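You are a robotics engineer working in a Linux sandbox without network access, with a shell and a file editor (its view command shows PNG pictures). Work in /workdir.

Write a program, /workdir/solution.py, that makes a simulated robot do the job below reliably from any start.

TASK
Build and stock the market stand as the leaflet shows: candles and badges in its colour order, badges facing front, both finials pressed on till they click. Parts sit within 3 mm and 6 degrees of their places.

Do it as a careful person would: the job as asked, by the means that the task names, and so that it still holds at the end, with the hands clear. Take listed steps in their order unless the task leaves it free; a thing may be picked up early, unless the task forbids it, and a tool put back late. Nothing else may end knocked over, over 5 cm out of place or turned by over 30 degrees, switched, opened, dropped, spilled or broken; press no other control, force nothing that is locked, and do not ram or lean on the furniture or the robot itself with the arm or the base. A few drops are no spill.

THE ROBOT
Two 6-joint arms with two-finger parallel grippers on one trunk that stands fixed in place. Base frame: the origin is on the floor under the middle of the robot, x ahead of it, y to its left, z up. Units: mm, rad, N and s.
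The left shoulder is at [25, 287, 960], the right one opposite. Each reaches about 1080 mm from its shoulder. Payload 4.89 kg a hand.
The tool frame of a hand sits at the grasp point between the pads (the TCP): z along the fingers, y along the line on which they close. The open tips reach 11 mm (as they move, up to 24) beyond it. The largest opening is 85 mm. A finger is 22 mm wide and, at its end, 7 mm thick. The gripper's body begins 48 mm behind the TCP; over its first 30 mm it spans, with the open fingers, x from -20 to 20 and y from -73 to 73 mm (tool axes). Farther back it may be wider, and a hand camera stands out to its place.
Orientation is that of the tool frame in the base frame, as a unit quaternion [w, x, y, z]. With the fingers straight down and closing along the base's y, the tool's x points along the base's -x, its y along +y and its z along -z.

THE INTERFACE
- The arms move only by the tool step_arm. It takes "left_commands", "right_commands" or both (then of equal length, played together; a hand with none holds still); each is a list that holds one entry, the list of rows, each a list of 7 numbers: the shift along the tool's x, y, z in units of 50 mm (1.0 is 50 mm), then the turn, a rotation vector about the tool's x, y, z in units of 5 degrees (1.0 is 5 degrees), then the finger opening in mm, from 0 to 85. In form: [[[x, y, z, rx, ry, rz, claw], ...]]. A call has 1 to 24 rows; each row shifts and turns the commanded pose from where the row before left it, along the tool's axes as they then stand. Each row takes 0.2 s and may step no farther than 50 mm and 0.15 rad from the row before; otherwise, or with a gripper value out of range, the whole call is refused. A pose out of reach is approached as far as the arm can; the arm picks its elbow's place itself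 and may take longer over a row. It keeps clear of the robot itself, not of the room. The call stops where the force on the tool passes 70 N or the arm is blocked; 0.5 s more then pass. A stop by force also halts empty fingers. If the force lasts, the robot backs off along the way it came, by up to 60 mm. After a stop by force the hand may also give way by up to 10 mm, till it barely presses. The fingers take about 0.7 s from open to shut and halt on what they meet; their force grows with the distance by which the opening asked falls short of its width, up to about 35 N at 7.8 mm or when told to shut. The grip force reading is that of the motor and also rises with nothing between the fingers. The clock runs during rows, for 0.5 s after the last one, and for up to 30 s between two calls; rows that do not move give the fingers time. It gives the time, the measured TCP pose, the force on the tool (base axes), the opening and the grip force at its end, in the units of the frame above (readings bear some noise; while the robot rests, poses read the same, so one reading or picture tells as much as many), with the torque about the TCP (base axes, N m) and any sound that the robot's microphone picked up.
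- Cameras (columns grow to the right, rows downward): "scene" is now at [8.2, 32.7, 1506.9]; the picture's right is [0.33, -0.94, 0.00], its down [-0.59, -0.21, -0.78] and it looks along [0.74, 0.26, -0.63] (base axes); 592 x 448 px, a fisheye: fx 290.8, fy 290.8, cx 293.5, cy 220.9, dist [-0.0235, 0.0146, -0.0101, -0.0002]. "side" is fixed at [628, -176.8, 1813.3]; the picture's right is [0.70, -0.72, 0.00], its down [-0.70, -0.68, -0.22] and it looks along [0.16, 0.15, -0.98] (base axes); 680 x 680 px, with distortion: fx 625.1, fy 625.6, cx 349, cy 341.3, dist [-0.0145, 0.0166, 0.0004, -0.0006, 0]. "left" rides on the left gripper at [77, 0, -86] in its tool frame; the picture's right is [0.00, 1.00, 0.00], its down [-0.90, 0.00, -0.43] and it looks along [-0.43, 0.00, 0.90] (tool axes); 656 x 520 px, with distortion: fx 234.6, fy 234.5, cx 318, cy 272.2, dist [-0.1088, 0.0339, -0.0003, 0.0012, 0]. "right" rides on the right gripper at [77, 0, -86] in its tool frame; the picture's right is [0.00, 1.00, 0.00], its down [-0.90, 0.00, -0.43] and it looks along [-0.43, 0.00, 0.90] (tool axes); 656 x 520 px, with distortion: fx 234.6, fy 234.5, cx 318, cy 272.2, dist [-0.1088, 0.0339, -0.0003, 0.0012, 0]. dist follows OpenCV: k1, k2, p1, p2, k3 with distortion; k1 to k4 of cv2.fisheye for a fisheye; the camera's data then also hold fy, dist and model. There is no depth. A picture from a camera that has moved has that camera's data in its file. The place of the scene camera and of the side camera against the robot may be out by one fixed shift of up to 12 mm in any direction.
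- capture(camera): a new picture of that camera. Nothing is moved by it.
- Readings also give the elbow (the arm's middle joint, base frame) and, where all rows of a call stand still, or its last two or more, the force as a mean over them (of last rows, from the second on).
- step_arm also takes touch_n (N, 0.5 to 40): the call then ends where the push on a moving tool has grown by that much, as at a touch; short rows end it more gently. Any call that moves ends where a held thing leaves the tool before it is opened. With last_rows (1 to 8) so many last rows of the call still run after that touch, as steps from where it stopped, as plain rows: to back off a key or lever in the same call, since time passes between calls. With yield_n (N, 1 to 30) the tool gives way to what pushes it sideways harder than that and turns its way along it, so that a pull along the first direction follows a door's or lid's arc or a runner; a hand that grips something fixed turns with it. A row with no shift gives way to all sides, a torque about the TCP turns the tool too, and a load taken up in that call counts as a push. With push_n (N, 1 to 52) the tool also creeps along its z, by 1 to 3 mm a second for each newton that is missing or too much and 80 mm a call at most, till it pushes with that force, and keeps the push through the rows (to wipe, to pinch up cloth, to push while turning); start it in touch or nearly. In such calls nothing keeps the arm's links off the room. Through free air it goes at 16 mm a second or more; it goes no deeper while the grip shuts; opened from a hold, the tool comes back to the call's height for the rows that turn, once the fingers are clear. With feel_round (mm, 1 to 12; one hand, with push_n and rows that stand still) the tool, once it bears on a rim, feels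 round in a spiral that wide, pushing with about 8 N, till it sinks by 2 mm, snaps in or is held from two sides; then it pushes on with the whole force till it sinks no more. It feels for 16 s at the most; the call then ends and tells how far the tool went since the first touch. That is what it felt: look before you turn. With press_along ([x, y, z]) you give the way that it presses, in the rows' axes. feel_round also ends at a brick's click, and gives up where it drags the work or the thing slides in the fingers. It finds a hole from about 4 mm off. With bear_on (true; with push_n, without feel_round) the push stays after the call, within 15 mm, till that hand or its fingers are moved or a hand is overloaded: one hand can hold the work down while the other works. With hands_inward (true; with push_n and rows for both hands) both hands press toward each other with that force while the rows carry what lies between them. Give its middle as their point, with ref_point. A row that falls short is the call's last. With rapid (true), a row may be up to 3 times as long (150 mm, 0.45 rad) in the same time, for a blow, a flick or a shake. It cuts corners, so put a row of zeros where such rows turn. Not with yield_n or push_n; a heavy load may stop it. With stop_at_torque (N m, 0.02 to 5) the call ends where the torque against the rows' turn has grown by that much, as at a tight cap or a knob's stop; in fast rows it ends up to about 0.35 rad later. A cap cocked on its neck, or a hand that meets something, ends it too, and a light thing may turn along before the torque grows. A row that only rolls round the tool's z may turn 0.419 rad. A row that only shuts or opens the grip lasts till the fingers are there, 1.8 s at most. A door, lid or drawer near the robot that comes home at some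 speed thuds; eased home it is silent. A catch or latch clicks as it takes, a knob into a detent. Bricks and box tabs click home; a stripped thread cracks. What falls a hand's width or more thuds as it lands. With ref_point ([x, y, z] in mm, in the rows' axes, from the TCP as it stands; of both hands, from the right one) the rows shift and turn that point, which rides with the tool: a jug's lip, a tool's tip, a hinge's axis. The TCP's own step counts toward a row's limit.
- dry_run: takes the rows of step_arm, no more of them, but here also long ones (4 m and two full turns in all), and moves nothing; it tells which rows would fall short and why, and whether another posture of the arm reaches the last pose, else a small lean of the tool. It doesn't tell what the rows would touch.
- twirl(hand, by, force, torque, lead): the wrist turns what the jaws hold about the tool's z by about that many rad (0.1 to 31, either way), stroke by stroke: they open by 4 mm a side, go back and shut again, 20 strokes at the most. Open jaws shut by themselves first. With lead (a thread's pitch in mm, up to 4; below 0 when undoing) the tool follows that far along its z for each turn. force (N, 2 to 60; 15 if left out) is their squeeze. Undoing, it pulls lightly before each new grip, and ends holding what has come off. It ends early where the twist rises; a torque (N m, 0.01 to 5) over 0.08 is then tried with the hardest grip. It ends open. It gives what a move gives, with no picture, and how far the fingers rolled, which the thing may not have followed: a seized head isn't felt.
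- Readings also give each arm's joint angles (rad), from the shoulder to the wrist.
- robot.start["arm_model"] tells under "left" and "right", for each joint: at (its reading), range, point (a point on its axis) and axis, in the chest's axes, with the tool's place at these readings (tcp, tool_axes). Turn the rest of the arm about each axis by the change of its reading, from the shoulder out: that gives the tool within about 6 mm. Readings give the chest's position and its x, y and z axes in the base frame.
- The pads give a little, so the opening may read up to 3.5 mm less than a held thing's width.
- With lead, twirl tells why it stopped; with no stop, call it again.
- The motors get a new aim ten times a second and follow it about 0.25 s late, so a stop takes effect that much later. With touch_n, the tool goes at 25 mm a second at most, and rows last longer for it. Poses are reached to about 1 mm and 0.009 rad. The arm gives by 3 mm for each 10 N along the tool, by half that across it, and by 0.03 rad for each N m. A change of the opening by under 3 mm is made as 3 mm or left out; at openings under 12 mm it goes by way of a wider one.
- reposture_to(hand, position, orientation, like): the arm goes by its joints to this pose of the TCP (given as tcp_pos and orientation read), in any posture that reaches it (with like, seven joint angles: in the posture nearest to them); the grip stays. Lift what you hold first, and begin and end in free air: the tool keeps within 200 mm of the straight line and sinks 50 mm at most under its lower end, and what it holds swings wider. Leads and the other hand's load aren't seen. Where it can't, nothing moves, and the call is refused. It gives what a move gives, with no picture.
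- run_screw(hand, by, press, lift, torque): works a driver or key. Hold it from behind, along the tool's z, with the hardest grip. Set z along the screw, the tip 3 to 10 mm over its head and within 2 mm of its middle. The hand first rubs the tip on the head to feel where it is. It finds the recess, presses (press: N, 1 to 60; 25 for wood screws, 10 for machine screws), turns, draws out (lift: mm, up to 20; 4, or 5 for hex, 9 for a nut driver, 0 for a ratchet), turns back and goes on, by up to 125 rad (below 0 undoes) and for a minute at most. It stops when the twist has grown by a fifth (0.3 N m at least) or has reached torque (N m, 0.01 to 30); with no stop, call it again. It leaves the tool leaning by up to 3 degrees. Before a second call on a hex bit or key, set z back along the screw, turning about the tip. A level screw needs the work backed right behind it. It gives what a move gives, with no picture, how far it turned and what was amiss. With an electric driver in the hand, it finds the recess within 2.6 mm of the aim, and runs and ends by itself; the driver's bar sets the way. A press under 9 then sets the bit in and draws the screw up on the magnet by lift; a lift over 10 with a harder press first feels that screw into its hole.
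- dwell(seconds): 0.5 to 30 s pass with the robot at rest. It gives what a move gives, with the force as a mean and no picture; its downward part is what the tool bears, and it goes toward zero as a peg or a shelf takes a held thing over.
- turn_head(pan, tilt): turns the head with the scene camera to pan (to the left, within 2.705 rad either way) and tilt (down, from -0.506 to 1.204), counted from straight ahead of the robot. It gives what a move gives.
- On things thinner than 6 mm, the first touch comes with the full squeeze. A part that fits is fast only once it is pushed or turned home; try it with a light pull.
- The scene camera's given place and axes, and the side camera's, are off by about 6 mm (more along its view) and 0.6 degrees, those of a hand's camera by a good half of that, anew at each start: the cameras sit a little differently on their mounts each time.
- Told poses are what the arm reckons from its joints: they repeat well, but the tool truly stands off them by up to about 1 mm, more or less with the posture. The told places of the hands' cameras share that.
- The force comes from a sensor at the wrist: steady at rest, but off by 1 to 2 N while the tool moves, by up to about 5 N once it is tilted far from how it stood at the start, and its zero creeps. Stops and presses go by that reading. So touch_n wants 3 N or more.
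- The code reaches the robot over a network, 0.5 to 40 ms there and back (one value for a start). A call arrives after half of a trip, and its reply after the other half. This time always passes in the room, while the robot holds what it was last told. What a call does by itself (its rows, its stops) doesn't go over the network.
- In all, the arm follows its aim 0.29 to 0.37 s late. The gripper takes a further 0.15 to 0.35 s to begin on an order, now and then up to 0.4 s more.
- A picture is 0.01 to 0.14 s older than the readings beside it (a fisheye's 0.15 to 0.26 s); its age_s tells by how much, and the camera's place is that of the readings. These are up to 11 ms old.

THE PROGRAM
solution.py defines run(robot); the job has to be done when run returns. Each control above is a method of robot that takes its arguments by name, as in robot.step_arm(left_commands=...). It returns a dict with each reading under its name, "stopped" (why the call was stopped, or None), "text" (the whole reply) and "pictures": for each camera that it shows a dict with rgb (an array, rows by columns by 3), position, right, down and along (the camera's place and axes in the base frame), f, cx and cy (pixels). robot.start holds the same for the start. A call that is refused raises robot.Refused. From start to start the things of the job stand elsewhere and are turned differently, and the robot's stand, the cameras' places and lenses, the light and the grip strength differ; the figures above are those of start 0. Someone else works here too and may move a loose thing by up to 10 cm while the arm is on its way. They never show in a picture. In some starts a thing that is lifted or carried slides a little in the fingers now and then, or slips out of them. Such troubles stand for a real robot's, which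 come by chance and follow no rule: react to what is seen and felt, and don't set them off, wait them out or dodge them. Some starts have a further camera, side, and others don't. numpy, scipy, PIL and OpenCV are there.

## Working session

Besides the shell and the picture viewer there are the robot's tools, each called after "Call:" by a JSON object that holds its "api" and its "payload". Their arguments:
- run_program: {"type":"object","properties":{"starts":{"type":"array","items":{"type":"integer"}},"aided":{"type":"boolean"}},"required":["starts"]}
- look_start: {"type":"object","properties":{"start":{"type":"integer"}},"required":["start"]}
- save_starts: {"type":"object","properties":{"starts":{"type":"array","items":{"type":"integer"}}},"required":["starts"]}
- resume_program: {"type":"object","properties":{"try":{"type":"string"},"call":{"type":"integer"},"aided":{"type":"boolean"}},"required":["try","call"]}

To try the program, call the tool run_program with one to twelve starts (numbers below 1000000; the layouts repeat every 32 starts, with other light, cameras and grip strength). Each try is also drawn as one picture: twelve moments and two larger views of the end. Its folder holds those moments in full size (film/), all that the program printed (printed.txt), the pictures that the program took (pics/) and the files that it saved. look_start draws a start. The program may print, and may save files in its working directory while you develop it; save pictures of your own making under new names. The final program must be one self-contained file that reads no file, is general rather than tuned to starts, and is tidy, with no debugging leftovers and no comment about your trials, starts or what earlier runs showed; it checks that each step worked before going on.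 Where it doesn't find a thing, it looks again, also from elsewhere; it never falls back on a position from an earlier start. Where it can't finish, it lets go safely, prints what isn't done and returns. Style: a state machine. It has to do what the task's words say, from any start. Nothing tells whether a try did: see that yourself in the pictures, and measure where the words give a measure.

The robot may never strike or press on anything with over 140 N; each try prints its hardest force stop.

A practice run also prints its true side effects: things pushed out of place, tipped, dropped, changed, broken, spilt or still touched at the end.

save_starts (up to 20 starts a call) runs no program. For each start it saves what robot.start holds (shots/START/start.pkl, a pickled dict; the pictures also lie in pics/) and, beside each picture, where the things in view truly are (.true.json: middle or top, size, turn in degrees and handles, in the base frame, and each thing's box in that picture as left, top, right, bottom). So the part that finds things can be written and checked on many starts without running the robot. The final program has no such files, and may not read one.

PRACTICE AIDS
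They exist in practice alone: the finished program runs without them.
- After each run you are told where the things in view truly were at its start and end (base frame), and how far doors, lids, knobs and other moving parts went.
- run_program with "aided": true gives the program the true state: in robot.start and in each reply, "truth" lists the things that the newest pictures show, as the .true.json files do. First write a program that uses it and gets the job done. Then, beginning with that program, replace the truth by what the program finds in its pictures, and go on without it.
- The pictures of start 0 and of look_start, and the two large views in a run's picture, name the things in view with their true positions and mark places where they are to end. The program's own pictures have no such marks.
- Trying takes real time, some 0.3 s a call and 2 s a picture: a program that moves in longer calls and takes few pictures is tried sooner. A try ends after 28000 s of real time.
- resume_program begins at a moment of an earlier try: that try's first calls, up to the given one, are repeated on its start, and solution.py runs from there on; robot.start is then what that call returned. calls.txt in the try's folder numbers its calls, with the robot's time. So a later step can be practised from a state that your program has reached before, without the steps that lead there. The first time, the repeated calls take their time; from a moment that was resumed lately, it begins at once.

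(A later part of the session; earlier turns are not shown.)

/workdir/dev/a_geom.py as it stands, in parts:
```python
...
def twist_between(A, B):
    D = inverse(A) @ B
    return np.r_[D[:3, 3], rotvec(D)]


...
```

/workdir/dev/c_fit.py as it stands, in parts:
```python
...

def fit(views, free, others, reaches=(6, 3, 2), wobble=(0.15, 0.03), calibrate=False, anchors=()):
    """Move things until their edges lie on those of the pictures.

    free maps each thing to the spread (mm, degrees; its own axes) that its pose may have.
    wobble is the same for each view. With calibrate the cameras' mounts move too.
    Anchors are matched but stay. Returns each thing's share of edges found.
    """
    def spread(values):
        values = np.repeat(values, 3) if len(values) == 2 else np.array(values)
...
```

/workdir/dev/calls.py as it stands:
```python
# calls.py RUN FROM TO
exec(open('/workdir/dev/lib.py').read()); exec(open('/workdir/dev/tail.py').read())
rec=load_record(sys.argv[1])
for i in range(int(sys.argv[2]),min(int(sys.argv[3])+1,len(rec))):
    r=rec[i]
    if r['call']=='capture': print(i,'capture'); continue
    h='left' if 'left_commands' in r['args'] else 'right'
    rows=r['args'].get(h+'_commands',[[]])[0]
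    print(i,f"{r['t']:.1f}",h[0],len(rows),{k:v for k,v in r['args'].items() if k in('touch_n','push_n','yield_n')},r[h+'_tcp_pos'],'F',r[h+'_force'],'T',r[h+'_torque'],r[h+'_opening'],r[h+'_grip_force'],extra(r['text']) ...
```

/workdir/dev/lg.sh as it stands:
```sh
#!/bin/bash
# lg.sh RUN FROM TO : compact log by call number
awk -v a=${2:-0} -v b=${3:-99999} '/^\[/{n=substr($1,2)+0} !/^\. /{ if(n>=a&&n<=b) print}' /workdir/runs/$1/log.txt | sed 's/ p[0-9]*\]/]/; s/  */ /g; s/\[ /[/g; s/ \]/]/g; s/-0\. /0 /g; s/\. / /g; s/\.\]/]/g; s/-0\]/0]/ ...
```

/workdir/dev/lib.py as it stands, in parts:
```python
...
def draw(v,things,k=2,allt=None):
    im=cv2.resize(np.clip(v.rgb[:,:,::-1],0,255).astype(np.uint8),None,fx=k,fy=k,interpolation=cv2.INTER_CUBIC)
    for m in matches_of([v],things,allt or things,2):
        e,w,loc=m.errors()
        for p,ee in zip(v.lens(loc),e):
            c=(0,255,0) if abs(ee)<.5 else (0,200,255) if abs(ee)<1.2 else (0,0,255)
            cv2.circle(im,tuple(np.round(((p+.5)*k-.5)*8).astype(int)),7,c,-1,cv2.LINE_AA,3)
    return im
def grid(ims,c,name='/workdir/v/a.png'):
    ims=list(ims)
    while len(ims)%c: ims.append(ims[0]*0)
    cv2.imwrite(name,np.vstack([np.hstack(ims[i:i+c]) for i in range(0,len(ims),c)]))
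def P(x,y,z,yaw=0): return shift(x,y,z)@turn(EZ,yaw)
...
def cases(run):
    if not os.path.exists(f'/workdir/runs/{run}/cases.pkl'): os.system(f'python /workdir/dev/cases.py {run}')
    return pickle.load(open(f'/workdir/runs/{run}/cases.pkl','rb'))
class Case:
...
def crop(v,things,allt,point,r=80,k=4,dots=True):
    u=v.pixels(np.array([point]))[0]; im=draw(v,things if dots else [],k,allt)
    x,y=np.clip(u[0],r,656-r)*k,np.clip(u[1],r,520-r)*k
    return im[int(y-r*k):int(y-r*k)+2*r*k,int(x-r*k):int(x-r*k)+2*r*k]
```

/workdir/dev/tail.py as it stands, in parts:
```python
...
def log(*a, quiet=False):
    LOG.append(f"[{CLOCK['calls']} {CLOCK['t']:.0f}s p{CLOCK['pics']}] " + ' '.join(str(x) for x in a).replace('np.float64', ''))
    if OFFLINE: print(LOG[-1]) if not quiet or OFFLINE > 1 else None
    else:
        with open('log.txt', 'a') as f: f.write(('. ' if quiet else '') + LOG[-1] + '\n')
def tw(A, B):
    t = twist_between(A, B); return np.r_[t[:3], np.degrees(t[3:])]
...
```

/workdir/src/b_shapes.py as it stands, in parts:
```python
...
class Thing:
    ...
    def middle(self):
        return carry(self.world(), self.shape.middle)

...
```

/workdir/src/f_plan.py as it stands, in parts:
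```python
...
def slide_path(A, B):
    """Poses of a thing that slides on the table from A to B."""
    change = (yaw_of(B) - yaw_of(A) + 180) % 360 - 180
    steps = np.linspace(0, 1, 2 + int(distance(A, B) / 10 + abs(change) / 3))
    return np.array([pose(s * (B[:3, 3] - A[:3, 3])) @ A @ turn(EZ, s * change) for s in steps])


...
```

View /workdir/runs/010_start100/film.png

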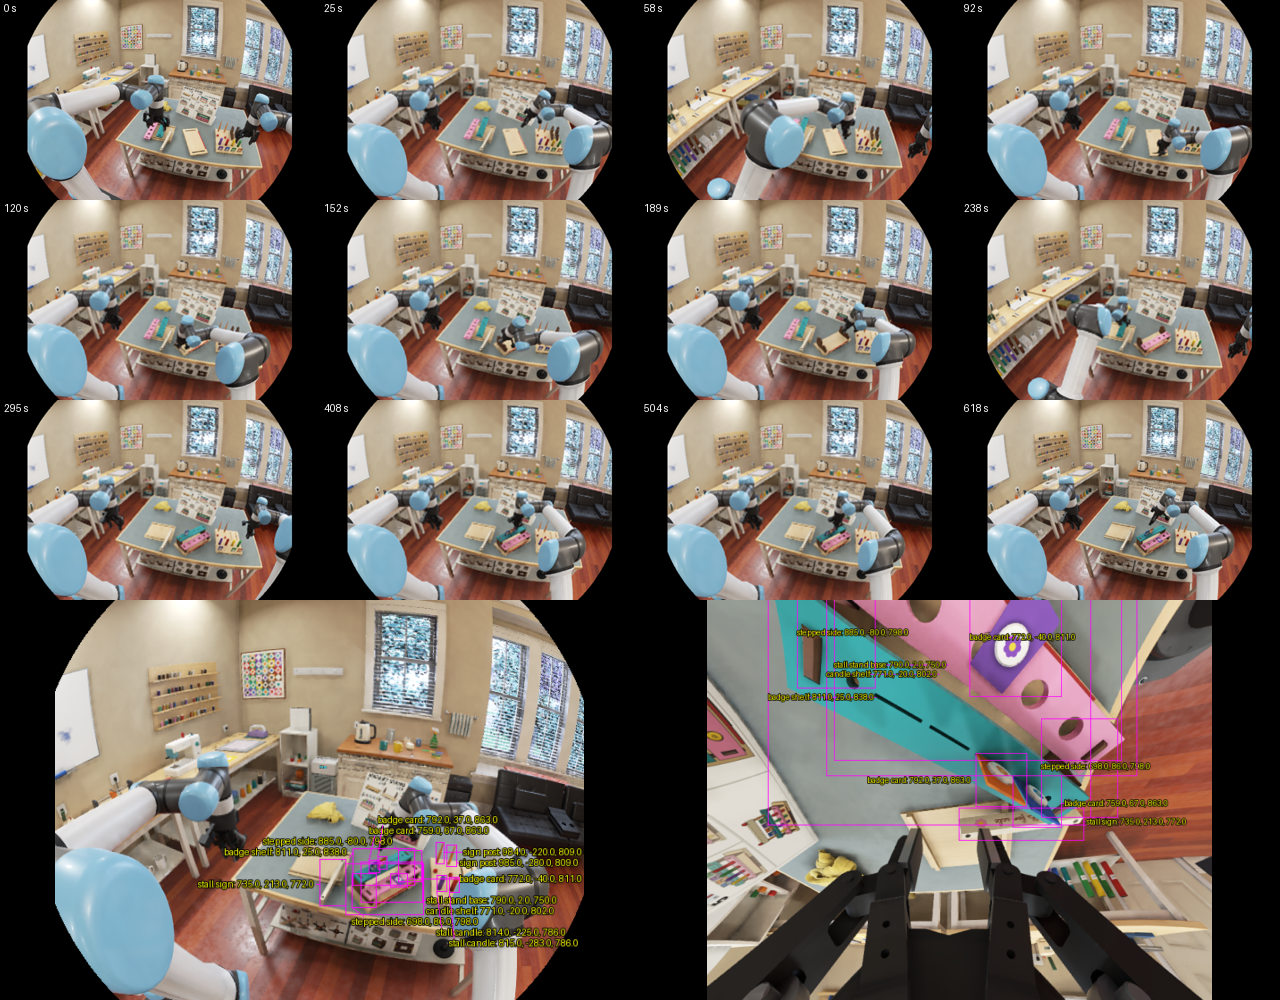

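```bash
cd /workdir; for s in 100 101 102 103 104 105 106 107 108 109 110 111; do echo "== $s"; grep -h -E "slide to|slid |again base" runs/010_start$s/log.txt | awk '/slide to/{c=3} c-->0' | sed 's/ p[0-9]*\]/]/; s/  */ /g' | cut -c1-150; done; grep -h -E "slid " runs/009*/log.txt runs/008*/log.txt | cut -c1-150
```

```text
== 100
[36 47s] slide to [789.7 -85.1 740. ] -8 left 12.0
[46 69s] slid stopped in row 11 (left hand): the held thing left the tool; the commanded pose is now the measured one [-2. 0.3 2.4] 0.0 [ 5. 10.1 -3.4
[51 76s] again base [801.9 -20. 740. ] 16.6 [ 3.4 26.1 0. -0. 0. 10. ] 1 1.0
[51 76s] slide to [801.9 -20. 740. ] -43 right 11.8
[63 98s] slid stopped in row 16 (right hand): the held thing left the tool; the commanded pose is now the measured one [-0.6 1. 0.9] 0.0 [ 37.3 -6.2 -
[68 105s] again base [806.7 -8.9 740. ] -15.7 [-1.7 13.2 -0. 0. 0. 12.1] 1 0.99
[68 105s] slide to [766.7 -8.9 740. ] -66 right 10.6
[78 120s] slid stopped in row 17 (right hand): the held thing left the tool; the commanded pose is now the measured one [-0.4 1.1 1.4] 0.0 [23.7 -9.4 
[84 127s] again base [790.5 2.2 740. ] -41.7 [-0.8 16.6 -0. 0. 0. 9.6] 1 0.91
== 101
[37 52s] slide to [738.2 -61.9 740. ] -98 right 10.1
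[51 82s] slid None [ 1.2 -0.7 -0.3] 21.3 [ 0.1 -0.7 0.5]
[56 89s] again base [747.2 -64.2 740. ] -102.4 [-0.1 6.3 0. 0. 0. -2.8] 1 0.91
== 102
[36 46s] slide to [766.5 136.8 740. ] -60 left 25.7
[46 64s] slid stopped in row 11 (left hand): the force on the tool passed its limit at 70 N (the readings are from after the stop); the commanded pose
[51 71s] again base [812.8 192.6 740. ] -11.1 [-1. 12.1 -0. 0. 0. 5.9] 1 1.0
[51 71s] slide to [732.8 132.6 740. ] -81 left 25.9
[61 87s] slid stopped in row 17 (left hand): the held thing left the tool; the commanded pose is now the measured one [ 0.1 -0.4 0.7] 0.0 [34.6 -2.2 -
[66 93s] again base [784.8 176.9 740. ] -38.4 [-1.6 18.8 -0. -0. 0. 8. ] 1 0.9
[66 93s] slide to [704.8 136.9 740. ] -88 left 20.5
[77 109s] slid stopped in row 10 (left hand): the held thing left the tool; the commanded pose is now the measured one [0. 0.7 0.4] 0.0 [ 7.7 4.3 -4.9
[83 115s] again base [740.6 154.9 740. ] -68.8 [-6.9 24.6 0. 0. -0. 10.6] 1 0.97
== 103
[36 48s] slide to [760. -48.1 740. ] -11 left 9.0
[46 69s] slid stopped in row 11 (left hand): the held thing left the tool; the commanded pose is now the measured one [ 0.3 -0.6 0.3] 0.0 [-13.6 -0.6 
[51 76s] again base [758.9 -11.2 740. ] 11.2 [-1.7 27.1 0. -0. 0. 13.1] 1 1.0
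[51 76s] slide to [758.9 -51.2 740. ] -9 left 8.8
[61 90s] slid stopped in row 11 (left hand): the held thing left the tool; the commanded pose is now the measured one [ 0.2 -0.5 0.1] 0.0 [-2.9 -0.3 -
[66 98s] again base [760.2 -19.8 740. ] 5.2 [-2.3 28.4 -0. 0. 0. 11.7] 1 1.0
== 104
[37 52s] slide to [796.4 -19.2 740. ] -177 left 39.3
[47 73s] slid None [ 1.9 -1.6 0.2] 20.1 [-0.5 1. 0.5]
[52 80s] again base [797.2 -23.2 740. ] -177.3 [ 0.5 3. 0. 0. -0. -0.2] 1 0.99
== 105
[37 49s] slide to [742.5 47.2 740. ] -80 left 14.2
[48 79s] slid None [ 0.1 0.6 -1.8] 20.4 [-0.1 -0.3 0.4]
[53 86s] again base [743. 46.3 740. ] -80.8 [ 0.5 1.6 -0. -0. -0. -0.5] 1 0.88
== 106
[38 50s] slide to [747.3 -32.7 740. ] -1 left 10.0
[48 72s] slid None [0.5 1.4 0.2] 21.1 [0.4 0.7 0.2]
[53 80s] again base [748. -21.6 740. ] 2.8 [-0. 9.2 0. -0. 0. 3.6] 1 0.99
== 107
[38 49s] slide to [696.2 48.9 740. ] -83 left 9.6
[48 68s] slid stopped in row 12 (left hand): the held thing left the tool; the commanded pose is now the measured one [-0.2 -0.1 -0.3] 0.0 [-28.8 -4.3
[58 80s] again base [769. 54.7 740. ] -72.6 [ 0.4 38.1 -0. 0. -0. 8.3] 3 0.95
== 108
[37 48s] slide to [672.2 105.8 740. ] -91 left 10.0
[47 68s] slid stopped in row 15 (left hand): the held thing left the tool; the commanded pose is now the measured one [-0.5 0.1 2.1] 0.0 [-9.6 3.3 -1.
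[52 74s] again base [731.9 99.6 740. ] -110.6 [ 2.4 30.7 0. 0. 0. -11.3] 1 0.91
[52 74s] slide to [671.9 99.6 740. ] -91 left 9.4
[62 88s] slid None [-0.4 -0.1 0.3] 20.1 [-0.4 0.2 0.8]
[67 96s] again base [674.7 98.7 740. ] -90.2 [ 1. 1.3 0. -0. 0. 0. ] 1 0.96
== 109
[36 48s] slide to [691.9 1.1 740. ] -95 left 9.5
[46 69s] slid stopped in row 13 (left hand): the held thing left the tool; the commanded pose is now the measured one [ 0.5 0.1 -0.2] 0.0 [-2. 13.7 -3
[51 74s] again base [762.5 -6.6 740. ] -124.8 [ -1.4 24.5 -0. 0. 0. -10.3] 1 0.87
[51 74s] slide to [702.5 -6.6 740. ] -95 left 9.0
[61 88s] slid None [ 0.5 -0.6 -0.1] 20.4 [-0. 1.3 1.1]
[67 94s] again base [702.7 -5.1 740. ] -95.1 [-0.5 1. 0. -0. 0. 0.2] 1 0.96
== 110
[37 52s] slide to [780.6 28.3 740. ] -93 left 22.2
[48 78s] slid None [ 1.7 -0.5 0.3] 20.4 [-0.6 0.5 1.4]
[53 83s] again base [786.1 28. 740. ] -92.2 [ 0.5 2.5 0. 0. -0. 0.3] 1 1.0
== 111
[37 47s] slide to [735.8 43.8 740. ] -96 left 12.2
[48 76s] slid None [ 1.8 -1.5 -0.3] 24.8 [-0. -0.1 0.6]
[53 81s] again base [750. 38.8 740. ] -102.8 [ 3. 11.3 0. -0. 0. -5.3] 1 0.87
[46 69s p14] slid stopped in row 11 (left hand): the held thing left the tool; the commanded pose is now the measured one [-0.2  0.3  0.6] 0.0 [ 0.7 -
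[61 86s p17] slid None [0.8 0.8 2.9] 21.2 [-0.2  0.6 -0.5]
[47 68s p14] slid stopped in row 11 (left hand): the held thing left the tool; the commanded pose is now the measured one [ 0.1 -0.3 -0.5] 0.0 [-18.4 
[62 86s p17] slid None [-0.8  0.8 -0.3] 19.9 [ 0.2 -0.2  0.3]
[49 78s p14] slid stopped in row 12 (right hand): the held thing left the tool; the commanded pose is now the measured one [-0.3  0.4  3. ] 0.0 [ 5.2 
[49 79s p14] slid stopped in row 10 (left hand): the held thing left the tool; the commanded pose is now the measured one [-0.4  0.9  1.7] 0.0 [16.7 1
[64 99s p17] slid stopped in row 13 (left hand): the held thing left the tool; the commanded pose is now the measured one [-0.2  0.4  1.5] 0.0 [ 3.5  
[79 119s p20] slid None [-0.9  0.   0.5] 19.9 [-0.6 -0.8  0.6]
[50 83s p14] slid None [ 1.6 -0.8  0.3] 20.4 [0.2 0.6 0.2]
[47 81s p14] slid None [-0.6  1.4  0. ] 20.4 [0.4 0.5 0.1]
[31 67s p14] slid None [2.5 0.4 0.4] 22.8 [-0.5  0.1  0.5]
[32 78s p14] slid None [ 0.  -1.2  0.8] 20.4 [-0.1 -0.4 -0.1]
```

```bash
cd /workdir; cat > dev/stat.py <<'E'
import re,sys,glob,numpy as np
for run in sys.argv[1:]:
  for f in sorted(glob.glob(f'/workdir/runs/{run}/log.txt')):
    print('##',f.split('/')[-2]); line='';n=0
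    for l in open(f):
        l=re.sub(r'^(\. )?\[(\d+) \S+ \S+\] ',r'\2 ',l.strip()); c,_,l=l.partition(' ')
        num=lambda s:[float(x) for x in re.findall(r'-?\d+\.?\d*',s)]
        if l.startswith('=='):
            if line and flag: print(line[:260])
            line=c+' '+' '.join(l.split()[1:4])[:20]+':';n=0;flag=False
        elif l.startswith('sight part') and line:
            v=num(l); 
            if np.abs(v[:3]).max()>1.9 or np.abs(v[3:6]).max()>2.4: line+=f" S[{v[0]:.0f} {v[1]:.0f} {v[2]:.0f} r{v[3]:.0f} {v[4]:.0f} {v[5]:.0f}]{v[6]:.0f}/{v[7]:.0f}";flag=True
            else: line+=' s'
        elif l.startswith('sink') and line: v=num(l); line+=f" {v[3]:.0f}"; n+=1; flag|=n>2
        elif l.startswith('TROUBLE') and line: line+=' T!';flag=True
    if line and flag: print(line[:260])
E
python dev/stat.py '010*'
```

```text
## 010_start100
106 brown side right: S[1 -0 -2 r-0 0 0]69/70 s -2 s
251 purple badge right: s s 6 s 9 9 9 9 9 s 9 9 9 9 9 s 9 9 9 9 9 s T! s s 7 s 9 9 9 9 9 s 9 9 10 9 9 s 9 9 9 10 9 s T! s s 16 s 16 16 16 16 16 s 16 15 15 16 15 s 15 15 15 15 15 s T! T!
## 010_start101
103 pink candle shelf: T!
## 010_start102
83 brown side right: S[0 0 -2 r-0 0 -0]68/70 -2 s
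107 brown side right: S[1 0 -2 r-0 -0 -0]71/74 s -0 s
132 pink candle shelf: T!
## 010_start103
167 blue badge right: S[2 -1 1 r-0 -1 0]57/57 11 s 9 9 -0 s
226 purple badge right: s s 10 s 9 9 9 9 0 s
268 green badge right: s S[-3 0 -1 r0 2 -0]49/49 10 s 9 9 9 9 9 s 9 9 9 9 9 s 0 s
325 yellow candle right: s s 1 S[-10 1 10 r0 8 0]9/12 T! S[5 -1 -1 r-0 -3 -0]44/44 s 20 S[-6 0 -9 r0 4 0]16/24 15 15 15 13 13 S[-5 -1 -10 r-0 3 -0]19/34 6 6 5 5 5 S[-11 0 -4 r-0 7 0]21/40 2 1 S[-10 -1 1 r-0 6 0]20/37 T! T!
## 010_start104
## 010_start105
53 brown side right: S[1 -2 -8 r-2 -1 -1]57/84 2 2 S[5 -0 -1 r1 -3 0]62/73 T!
80 brown side right: S[1 -0 -2 r-0 -1 0]74/76 s -0 s
102 pink candle shelf: s s 5 s 5 5 5 5 5 s 4 5 4 4 4 s 5 5 5 4 4 s T! s s 5 S[-0 0 0 r0 3 -0]149/157 5 5 5 4 4 s 4 5 4 4 4 s 5 4 4 4 5 s T! s s 9 S[-0 -0 0 r0 3 -0]189/203 8 5 5 5 4 s 5 5 5 4 5 s 5 5 5 5 5 s T! s s 10 S[-0 -0 0 r0 4 0]174/186 10 10 10 10 10 S[
383 teal badge shelf: s 12 S[-0 -0 0 r-0 5 0]153/165 12 12 12 12 12 S[-0 -0 -1 r0 5 0]161/171 12 12 12 13 13 S[-1 -0 -1 r0 5 -0]167/180 16 10 10 10 10 S[-0 0 -3 r-0 4 0]187/196 T! s 14 S[-0 -0 -1 r-0 5 0]235/246 16 15 16 16 17 S[1 0 -4 r-0 6 0]228/240 16 16 17
577 orange badge right: s s 9 s 9 0 s
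690 yellow candle right: s s 1 S[-20 -0 7 r0 16 0]13/26 T! S[22 -0 -1 r0 -18 -0]52/52 s 1 S[-8 -1 5 r-0 7 0]13/14 T! S[5 0 1 r0 -3 0]48/48 s 6 S[-6 -1 -0 r-0 3 -0]16/21 5 5 5 6 5 s 5 6 5 5 5 s 5 5 5 5 5 s T! S[4 1 0 r0 -2 0]48/48 s 5 S[-5 -1 -0 r-0 3 -0]14/20 
870 purple candle right: s s 0 S[-6 -0 1 r-0 5 -0]9/13 T! S[3 0 1 r0 -2 -0]44/50 S[2 -0 -1 r-0 -1 0]48/51 2 2 S[-12 -1 10 r-0 9 0]16/21 T! S[6 1 -0 r0 -4 -0]41/43 s 55 s 55 55 55 55 56 s 55 55 55 56 56 s 56 55 55 55 55 s T! s S[6 0 -7 r-0 -8 -0]43/49 1 S[-9 -0
1167 green candle right: s s 1 S[-12 1 -4 r0 8 0]9/14 T! S[14 -1 1 r-0 -13 -0]52/53 S[-3 0 -1 r0 3 -0]46/54 -5 S[-3 -1 7 r-0 3 0]11/14
1206 red candle right: s s 1 S[-24 0 -2 r-0 18 -0]17/34 T! S[26 -1 -2 r-0 -17 -0]58/61 S[-4 -0 -2 r-0 4 0]61/63 34 S[3 0 2 r0 -3 -0]32/37 -5 s T! S[7 -0 -1 r0 -9 -0]60/60 s 34 S[3 0 0 r0 -2 -0]36/36 34 34 34 34 34 s 34 33 34 34 34 s 33 33 34 34 34 s T! S[-3 1 
## 010_start106
76 brown side right: S[-1 -0 -24 r0 3 -0]84/86 s 1 S[-3 0 0 r0 1 -0]84/87
101 pink candle shelf: T!
## 010_start107
82 brown side right: S[1 0 -2 r-0 -0 -0]72/72 s -2 s
107 pink candle shelf: S[-0 0 -7 r0 -0 -0]131/143 s -0 s
269 yellow candle right: s s 1 S[-19 -0 2 r-0 16 -0]14/24 T! S[19 0 3 r-0 -16 -0]47/49 s 1 s
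329 purple candle right: s S[1 -0 -2 r0 0 -0]47/51 0 s
357 green candle right: s S[14 -0 -9 r-0 -12 -0]51/55 39 s 39 39 40 39 39 s 38 39 39 39 39 s 38 39 39 39 39 S[-3 -0 -0 r-0 1 0]37/37 T! S[-9 1 -6 r-0 8 0]63/66 s 33 s 33 33 33 32 33 s 32 32 32 32 32 S[-3 -0 -0 r0 2 0]39/39 31 32 32 32 32 s T! S[-2 0 -2 r0 2 0]
943 red candle right: s s 1 S[-17 1 12 r0 15 0]13/22 T! S[19 -0 -8 r-1 -15 -0]50/51 s 0 S[-18 -0 7 r0 15 0]16/25 T! S[19 0 -2 r-0 -15 -0]48/52 s 0 S[-20 1 2 r0 15 0]21/34 T! S[22 -1 1 r-0 -17 -0]52/53 s -3 S[-16 1 12 r0 13 0]16/27 T! S[18 -1 -4 r-0 -16 -0]52/5
1109 red finial right: S[-1 0 3 r0 -15 0]25/30 4 s 4 2 s
1149 red finial right: T!
## 010_start108
315 purple candle right: s S[11 -0 -10 r-0 -10 -0]48/49 38 s 39 38 39 39 39 s 38 39 38 38 38 s 38 38 39 38 39 s T! S[-5 -0 1 r-0 2 -0]54/57 s 37 S[6 -0 1 r0 -5 -0]38/38 40 39 40 38 38 S[-2 0 0 r0 2 -0]38/38 38 38 38 38 39 s 38 38 39 38 38 S[-2 0 0 r0 2 0]37/37
## 010_start109
67 brown side right: S[0 0 -2 r-0 0 0]68/68 -1 s
116 pink candle shelf: T!
## 010_start110
223 purple badge right: s s 10 s 9 9 -0 s
283 yellow candle right: s s 1 S[-20 -0 12 r-0 16 0]13/20 T! S[18 0 -1 r-0 -14 -0]43/47 s 6 S[-9 0 -4 r0 8 0]13/17 2 2 s T!
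330 purple candle right: s s 0 S[-10 0 11 r0 8 0]9/11 T! S[11 -0 -9 r0 -10 -0]47/49 S[-0 -1 -10 r-1 5 0]48/54 -5 S[-18 -1 11 r-0 14 0]22/26 T! S[22 2 -2 r0 -18 -0]51/51 S[-3 -0 -1 r0 3 -0]52/53 -6 S[-15 -1 8 r-0 12 0]15/22 T! S[21 1 -4 r-0 -18 -0]51/55 S[-4 -0
## 010_start111
77 brown side right: S[1 -1 -3 r0 0 0]67/76 s 2 2 S[-4 -0 4 r-0 4 -0]74/82 T!
106 pink candle shelf: T!
```

```bash
cd /workdir; bash dev/lg.sh 010_start111 75 125; python dev/calls.py 010_start111 84 106; bash dev/lg.sh 010_start105 53 102; bash dev/lg.sh 010_start106 76 101
```

```text
[77 118s] verify [-0.1 -0.4 -0.1 0.1 0.1 0.1] (121, 145) 0.96
[77 118s] == brown side right [0 16 0] 0.1
[87 133s] grasp 8.8 [-0.1 0.4 0.1] [0.1 -1 0]
[91 139s] sight part [0.6 -0.8 -2.7 0.3 0.2 0.3] (67, 76) root [-0.3 -0.9 0] 0.77
[95 142s] sight part [0.3 -0.1 -0.1 -0.1 -0.9 -0.1] (73, 81) root [0.1 0 0.1] 0.86
[99 148s] sink 9 [0.6 -0.2 1.6] TOUCH [0.5 0.1 0.1]
[100 150s] sink 16 [0.1 0 1.5] [0.7 -0.8 13.2]
[101 150s] sight part [-4.3 -0.2 3.9 -0.1 4.5 -0.1] (74, 82) root [0 0 0] 0.89
[101 150s] settle [-4.1 -0.4 5.3 0.3 4.5 -0.1]
[101 150s] TROUBLE settle the part is not in its seat
[106 156s] verify [-0.4 0 -0.1 0.1 0 -0.2] (121, 131) 1.0
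[106 156s] == pink candle shelf left [0 8 0] 0.1
[117 173s] grasp 54.1 [-0.4 0.5 2.8] [-0.1 -0.1 0.1]
[119 177s] TROUBLE lift the part does not come free
84 capture
85 130.1 r 1 {'touch_n': 4} [956.8, -347.3, 816.7] F [0.0, 0.0, 0.5] T [-0.01, 0.03, -0.01] 18.0 0.0  
86 131.1 r 2 {'touch_n': 4} [956.6, -346.5, 812.8] F [0.4, -0.3, 0.5] T [0.02, 0.07, 0.0] 18.0 0.0  
87 132.6 r 1 {} [956.6, -346.6, 812.7] F [0.3, 0.1, 0.6] T [-0.01, 0.12, -0.02] 8.8 23.5  
88 134.4 r 6 {'touch_n': 3.5} [956.9, -346.8, 830.7] F [0.0, -0.1, -0.9] T [0.0, -0.02, -0.03] 8.8 24.2  
89 135.9 r 4 {} [956.1, -346.9, 926.4] F [0.2, -0.1, -1.3] T [0.0, -0.01, -0.04] 8.8 23.4  
90 138.8 r 11 {} [728.8, -86.9, 926.8] F [0.4, -0.1, -0.7] T [0.0, 0.05, -0.02] 8.8 23.6  
91 capture
92 139.8 r 1 {} [727.1, -84.1, 927.6] F [0.6, -0.2, -0.4] T [0.02, 0.1, -0.02] 8.8 23.9  
93 141.0 r 3 {} [728.4, -83.9, 848.5] F [0.1, 0.3, -0.3] T [-0.05, 0.03, -0.02] 8.8 23.0  
94 142.0 r 1 {'touch_n': 6} [727.4, -84.9, 840.7] F [0.0, 0.3, -0.4] T [-0.06, 0.01, -0.03] 8.8 23.5  
95 capture
96 143.0 r 1 {} [728.9, -84.8, 834.3] F [0.3, 0.2, -0.4] T [-0.04, 0.04, -0.02] 8.8 24.0  
97 143.8 r 1 {} [728.9, -84.8, 834.5] F [0.2, 0.0, -0.2] T [-0.01, 0.04, -0.01] 8.8 24.0  
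98 144.7 r 1 {} [728.9, -85.9, 834.5] F [0.4, 0.3, -0.3] T [-0.06, 0.07, -0.03] 8.8 23.9  
99 148.0 r 14 {'touch_n': 9} [729.3, -85.7, 820.9] F [0.5, 0.1, 0.1] T [0.04, 0.01, 0.02] 8.8 23.9  STOP
100 149.7 r 5 {'touch_n': 16} [728.7, -85.4, 820.9] F [0.7, -0.8, 13.2] T [-0.03, 0.09, 0.02] 8.8 23.6  
101 capture
102 151.4 r 5 {'touch_n': 3.5} [728.0, -85.4, 829.1] F [0.1, 0.0, -0.9] T [0.02, -0.01, -0.03] 8.8 23.9  
103 152.7 r 3 {'touch_n': 10} [729.2, -85.7, 821.0] F [0.2, 0.9, 0.3] T [-0.01, 0.06, 0.0] 8.8 23.5  
104 153.7 r 1 {} [729.2, -85.7, 821.1] F [-0.1, 0.2, 0.6] T [-0.06, 0.01, -0.02] 18.0 0.0  
105 155.6 r 6 {} [728.8, -85.7, 896.3] F [0.0, 0.0, -0.5] T [-0.02, -0.01, -0.04] 18.0 0.0  
106 capture
[53 86s] again base [743 46.3 740] -80.8 [0.5 1.6 0 0 0 -0.5] 1 0.88
[53 86s] == brown side right [0 24 0] 0.6
[64 103s] grasp 8.8 [-0.2 1.2 0.2] [-0.2 0.2 0.5]
[69 112s] sight part [1.1 -2.2 -7.9 -2.2 -1.4 -0.9] (57, 84) root [0.7 -0.2 0.1] 0.93
[73 118s] sink 9 [0 -0.9 2.5] TOUCH [-2.3 -1.5 3.8]
[74 119s] sink 16 [0.3 -1 2.4] [-2.6 -4.5 17.2]
[75 119s] sight part [5.4 -0.1 -1.2 0.7 -2.9 0.2] (62, 73) root [0 -0.1 0] 0.92
[75 119s] settle [5.9 -1.1 1.3 -0.4 -3.6 -0.6]
[75 119s] TROUBLE settle the part is not in its seat
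[80 126s] verify [0.6 -0.5 0.3 -0.5 0.4 0.4] (117, 145) 1.0
[80 126s] == brown side right [0 8 0] 0.0
[89 138s] grasp 8.8 [0 0.1 0] [-0.2 -0.4 -0.6]
[93 144s] sight part [0.9 -0.4 -2.1 0 -0.8 0.2] (74, 76) root [0.6 -0.4 0.1] 0.72
[96 146s] sight part [0 0 0.3 0 -0.1 0] (74, 76) root [-0.6 0.1 0] 0.9
[98 151s] sink 9 [0.3 0.1 -0.3] TOUCH [0.6 0 1.2]
[99 151s] sight part [-0.1 0 0.1 0 0 0] (74, 77) root [-0.1 -0.4 0] 0.86
[99 151s] settle [0 0.2 -0.3 0.2 -0.1 -0.2]
[102 154s] verify [0.2 0.1 0 -0.1 0 0] (116, 122) 1.0
[102 154s] == pink candle shelf left [0 8 0] 0.1
[76 117s] verify [-0.3 -0.1 -0.1 0 -0.1 0] (135, 144) 0.97
[76 117s] == brown side right [0 16 0] 1.0
[85 130s] grasp 8.7 [0.1 0.3 0] [-0.4 -0.2 0.3]
[90 137s] sight part [-0.7 -0.2 -23.5 0.1 3 0] (84, 86) root [0.1 0.7 0.1] 0.87
[94 141s] sight part [0.4 0 -0.3 0 -0.7 0] (81, 86) root [0.1 -0.2 0.1] 0.95
[97 147s] sink 9 [1.2 -0.1 0.8] TOUCH [-0.4 0.9 1.9]
[98 147s] sight part [-2.6 0.1 0.4 0.1 0.9 0] (84, 87) root [-0.3 0 0.1] 0.9
[98 147s] settle [-1.3 -0.4 1.6 -0.1 0.7 -0.1]
[101 150s] verify [-0.3 -0.3 0 0 -0.1 0] (132, 141) 0.99
[101 150s] == pink candle shelf left [0 8 0] 0.2
```

```bash
cd /workdir; bash dev/lg.sh 010_start111 53 77; cat > /tmp/t1.py <<'E'
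exec(open('/workdir/dev/lib.py').read())
run='010_start111'
cs=cases(run)
print(sorted({c['call'] for c in cs}))
ims=[]
for call in (int(a) for a in sys.argv[1:]):
    c=[x for x in cs if x['call']==call][-1]
    C=Case(run,c,after=True)
    sides=[t for t in C.things if t.kind=='side']
    ims.append(draw(C.view,sides+[C.base],1,C.things) if 0 else crop(C.view,sides+[C.base],C.things,C.part.middle(),160,2))
grid(ims,2)
E
python /tmp/t1.py 73 77 101 106
```

```text
[53 81s] again base [750 38.8 740] -102.8 [3 11.3 0 0 0 -5.3] 1 0.87
[53 81s] == brown side right [0 24 0] 0.8
[64 100s] grasp 8.8 [-0.4 0.8 -0.1] [-0.2 -0.3 -0.6]
[69 108s] sight part [1 -1.3 -1.9 0 -0.2 0.1] (78, 82) root [1.9 2 -0.7] 0.83
[73 114s] sink 9 [0.6 -0.2 -2] [0.3 -0.1 6.8]
[74 114s] sight part [-0.3 0.5 0.2 0.2 0.2 0.3] (68, 71) root [0.1 -0.1 0] 0.78
[74 114s] settle [0.4 0.2 -1.8 0.2 0.1 0.3]
[77 118s] verify [-0.1 -0.4 -0.1 0.1 0.1 0.1] (121, 145) 0.96
[77 118s] == brown side right [0 16 0] 0.1
[16, 21, 37, 40, 43, 53, 58, 61, 69, 74, 77, 81, 84, 91, 95, 101, 106, 111, 114, 125, 130, 133]Traceback (most recent call last):
  File "/tmp/t1.py", line 7, in <module>
    c=[x for x in cs if x['call']==call][-1]
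      ~~~~~~~~~~~~~~~~~~~~~~~~~~~~~~~~~~^^^^
IndexError: list index out of range
```

```bash
cd /workdir; python /tmp/t1.py 77 101 106 125
```

```text
[16, 21, 37, 40, 43, 53, 58, 61, 69, 74, 77, 81, 84, 91, 95, 101, 106, 111, 114, 125, 130, 133]
```

View /workdir/v/a.png

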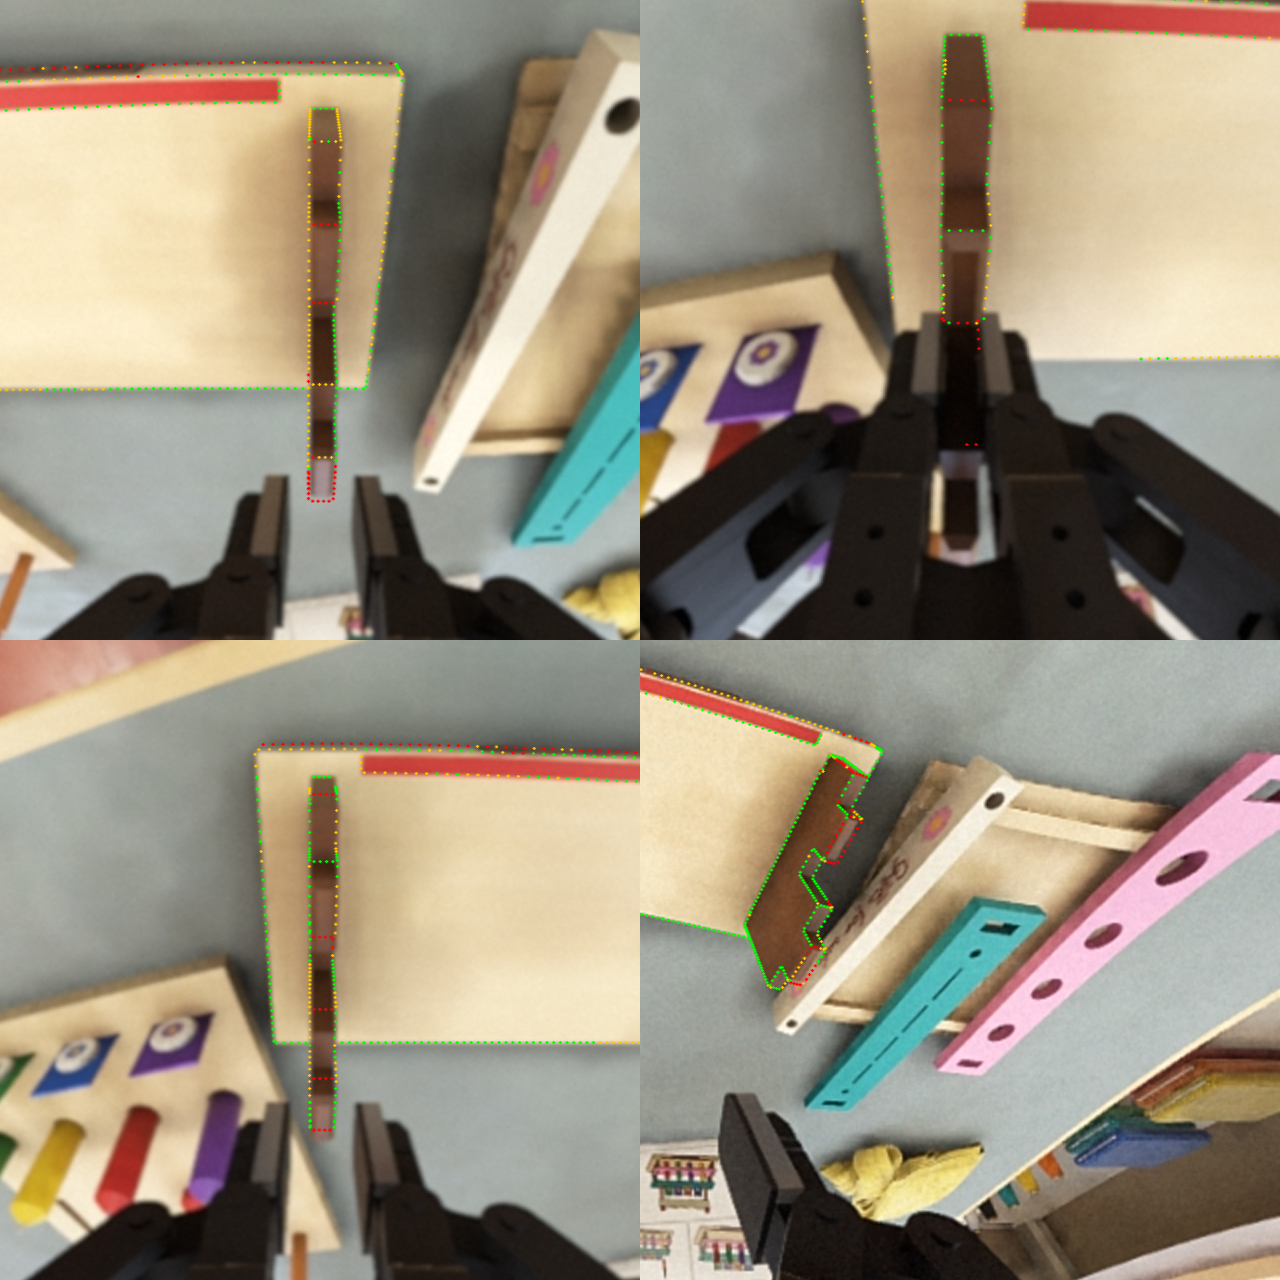

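```bash
cd /workdir; cat > /tmp/t2.py <<'E'
exec(open('/workdir/dev/lib.py').read())
import re
num=lambda s:[float(x) for x in re.findall(r'-?\d+\.?\d*',s)]
for f in sorted(glob.glob('/workdir/runs/0[01][089]*/log.txt')):
    A=B=None
    for l in open(f):
        l=re.sub(r'^(\. )?\[(\d+) \S+ \S+\] ','',l.strip())
        if l.startswith('calibrate'): v=num(l); A=P(*v[:4])
        if l.startswith('slide to'): v=num(l); B=P(*v[:4])
        if l.startswith('slid '): ok='None' in l
        if l.startswith('again base') and B is not None and A is not None:
            v=num(l); g=-140 if len(v)<10 or v[5]*v[9]>0 else 140
            path=slide_path(A,B); out=[]
            for c in (87,165):
                m=[]
                for a,b in zip(path,path[1:]):
                    t=twist_between(a,b); m.append((c*c*t[5]-g*t[1])/np.sqrt(t[0]**2+t[1]**2+(c*t[5])**2))
                out.append(np.round([m[0],m[len(m)//2],m[-1]]))
            print(f.split('/')[-2],ok,g,tw(A,B)[[0,1,5]].round(),*out,'lag',v[9] if len(v)>9 else None)
            A=P(*v[:4]);B=None
E
python /tmp/t2.py
```

```text
010_start100 False -140 [-49. -66. -30.] [-141. -156. -164.] [-197. -209. -215.] lag 10.0
010_start100 False -140 [  0.   0. -60.] [-87. -87. -87.] [-165. -165. -165.] lag 12.1
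010_start100 False -140 [-39. -11. -50.] [ -95. -119. -135.] [-169. -183. -192.] lag 9.6
010_start101 True 140 [ 48. -41.  60.] [123. 146. 150.] [186. 200. 202.] lag -2.8
010_start102 False -140 [-60. -60. -60.] [-131. -155. -157.] [-192. -208. -208.] lag 5.9
010_start102 False -140 [-67. -74. -70.] [-135. -159. -150.] [-194. -210. -204.] lag 8.0
010_start102 False -140 [-38. -81. -50.] [-153. -163. -155.] [-207. -214. -208.] lag 10.6
010_start103 False -140 [-13. -38. -30.] [-153. -158. -157.] [-206. -209. -208.] lag 13.1
010_start103 False -140 [ -8. -39. -20.] [-162. -164. -163.] [-214. -215. -215.] lag 11.7
010_start104 True 140 [ 54. -33. -10.] [51. 40. 32.] [ -2. -11. -19.] lag -0.2
010_start105 True 140 [-30.  56. 110.] [37. 36. 72.] [137. 137. 157.] lag -0.5
010_start106 True -140 [-64. -34. -30.] [-101. -126. -144.] [-168. -187. -201.] lag 3.6
010_start107 False -140 [ -34. -115.  -10.] [-144. -147. -148.] [-168. -171. -172.] lag 8.3
010_start108 False 140 [ 51. -86.  30.] [145. 159. 163.] [199. 210. 214.] lag -11.3
010_start108 True 140 [ 21. -56.  20.] [156. 162. 164.] [209. 213. 215.] lag 0.0
010_start109 False 140 [ 71. -70.  40.] [129. 153. 164.] [189. 208. 216.] lag -10.3
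010_start109 True -140 [ 34. -49.  30.] [-39. -53. -59.] [69. 60. 56.] lag 0.2
010_start110 True -140 [ -86.  -50. -100.] [-111. -149. -134.] [-179. -201. -192.] lag 0.3
010_start111 True 140 [121.  -7.  90.] [ 70. 133. 158.] [153. 193. 209.] lag -5.3
```

```bash
cd /workdir; bash dev/lg.sh 010_start104 0 70; cat dev/t_slide.py; tail -5 runs/010_start104/printed.txt
```

```text
[16 15s] find base 0.6 [852.6 -34.5 740] -167.1 0.0 0.99
[16 15s] find tray 0.66 [875.6 -301.3 740] -90.1 0.0 0.57
[16 15s] find leaflet 1.0 [1114.8 -127.2 739.9] -81.7 0.1 0.99
[21 26s] calibrate [856.2 -38.8 740] -167.01 [0.98, 0.68, 0.98, 0.59, 1.0, 0.99, 0.45, 0.99, 0.55, 0.92, 0.65, 0.99]
[21 26s] badge ['purple', 'blue', 'green', 'orange'] 0.37
[21 26s] candle ['purple', 'red', 'yellow', 'green'] 0.31
[21 26s] finial 1.0 [-78 10 16]
[21 26s] finial 1.0 [-30 30 16]
[37 52s] calibrate [856.4 -39.2 740] -167.04 [0.98, 0.98, 1.0, 0.99, 0.99, 0.92, 0.99, 0.84, 0.75, 1.0, 0.99, 0.99]
[37 52s] find candle shelf 0.81 [847.8 339 755.7] -12.7 0.2 0.91
[37 52s] find badge shelf 0.88 [828.1 251.1 756.2] -12.7 0.0 0.89
[37 52s] find sign 0.87 [811.7 178.1 755.3] -12.7 0.2 1.0
[37 52s] leads 0.22 0.27 ['blue', 'orange', 'purple', 'green'] ['yellow', 'purple', 'green', 'red']
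[37 52s] slide to [796.4 -19.2 740] -177 left 39.3
[46 70s] grasp 20.1 [-1 0.2 0] [-0.4 0.7 0.1]
[47 73s] slid None [1.9 -1.6 0.2] 20.1 [-0.5 1 0.5]
[52 80s] again base [797.2 -23.2 740] -177.3 [0.5 3 0 0 0 -0.2] 1 0.99
[52 80s] TROUBLE choose no grip reaches both the part and its place
[55 82s] again base [797.2 -23.5 740] -177.3 [0 0.4 0 0 0 0] 1 0.99
[57 84s] again tray [880.3 -305.9 740] -90.1 [0.6 0.9 0 0 0 -0.1] 1 0.9
[57 84s] Traceback (most recent call last):
 File "solution.py", line 1802, in run
 try: Job(r).run()
 ~~~~~~~~~~^^
 File "solution.py", line 1289, in run
 state = state()
 File "solution.py", line 1722, in search
 part = self.plan.part
 ^^^^^^^^^^^^^^
AttributeError: 'NoneType' object has no attribute 'part'

__name__='x'
exec(open('/workdir/dev/t_plan.py').read())
ims=[]
for n in SURV:
    HH,V=survey(n); H,B,Tr,parts=scene(n); H=list(HH.values()); things=[B,Tr]+parts
    fit([V[i] for i in(0,2,3,4,5)],{B:ON_TABLE},things,(12,8,4,2,2),calibrate=True)
    fit([V[i] for i in(7,9,10,11)],{B:ON_TABLE},things,(12,8,4,2,2),calibrate=True)
    t0=time.time(); cm=ColourMap(V,things); room=cm.room_around(B); t1=time.time()
    dem=[([p for p in parts if (p.kind,p.colour)==STEPS[i][:2]][0],STEPS[i][2]) for i in(0,1,4,7,15,16)]
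    r=plan_slide(B,dem,H,things,room); s=f'{n:2d} ({B.pose[0,3]:.0f},{B.pose[1,3]:4.0f},{yaw_of(B.pose):4.0f}) {t1-t0:.1f} {time.time()-t1:.1f} '
    l=cm.layer(740,'grey')[60:-60,60:-60]
    im=cv2.applyColorMap(((l+1)*127).astype(np.uint8),cv2.COLORMAP_VIRIDIS)
    if r:
        m,g=r; B.pose=g; s+=f'-> ({g[0,3]:.0f},{g[1,3]:4.0f},{yaw_of(g):4.0f}) {m.hand.name[0]} {m.grip[0,3]:.0f} {tool_angles(m.grip)[1]:.0f} {m.cost:.1f}'
        c=carry(g,[(-150,-70,0),(150,-70,0),(150,70,0),(-150,70,0)]); cv2.polylines(im,[np.int32(np.c_[(c[:,1]+640)/4,(c[:,0]-520)/4])],True,(0,0,255))
    im=cv2.resize(im[::-1,::-1][30:,20:-20],None,fx=1.6,fy=1.6,interpolation=cv2.INTER_NEAREST); cv2.putText(im,str(n),(5,20),0,.7,(0,0,255),2); ims.append(im)
    print(s); s='    '; left=list(parts)
    for k,c,S in STEPS:
        pl=[(plan_move(p,B.pose@S,H,things),p) for p in left if p.kind==k and p.colour==c]
        ok=[x for x in pl if x[0]]
        if ok:
            m,p=min(ok,key=lambda x:x[0].cost); s+=f' {m.hand.name[0]}{tool_angles(m.grip)[1]:3.0f}:{m.cost:3.1f}'
        else: p=pl[0][1]; s+=' --------'
        left.remove(p); p.put(B.pose@S,B)
    print(s)
grid(ims,4)
    part = self.plan.part
           ^^^^^^^^^^^^^^
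AttributeError: 'NoneType' object has no attribute 'part'

{'calls': 57, 't': 84.4, 'pics': 17} 141 12
```

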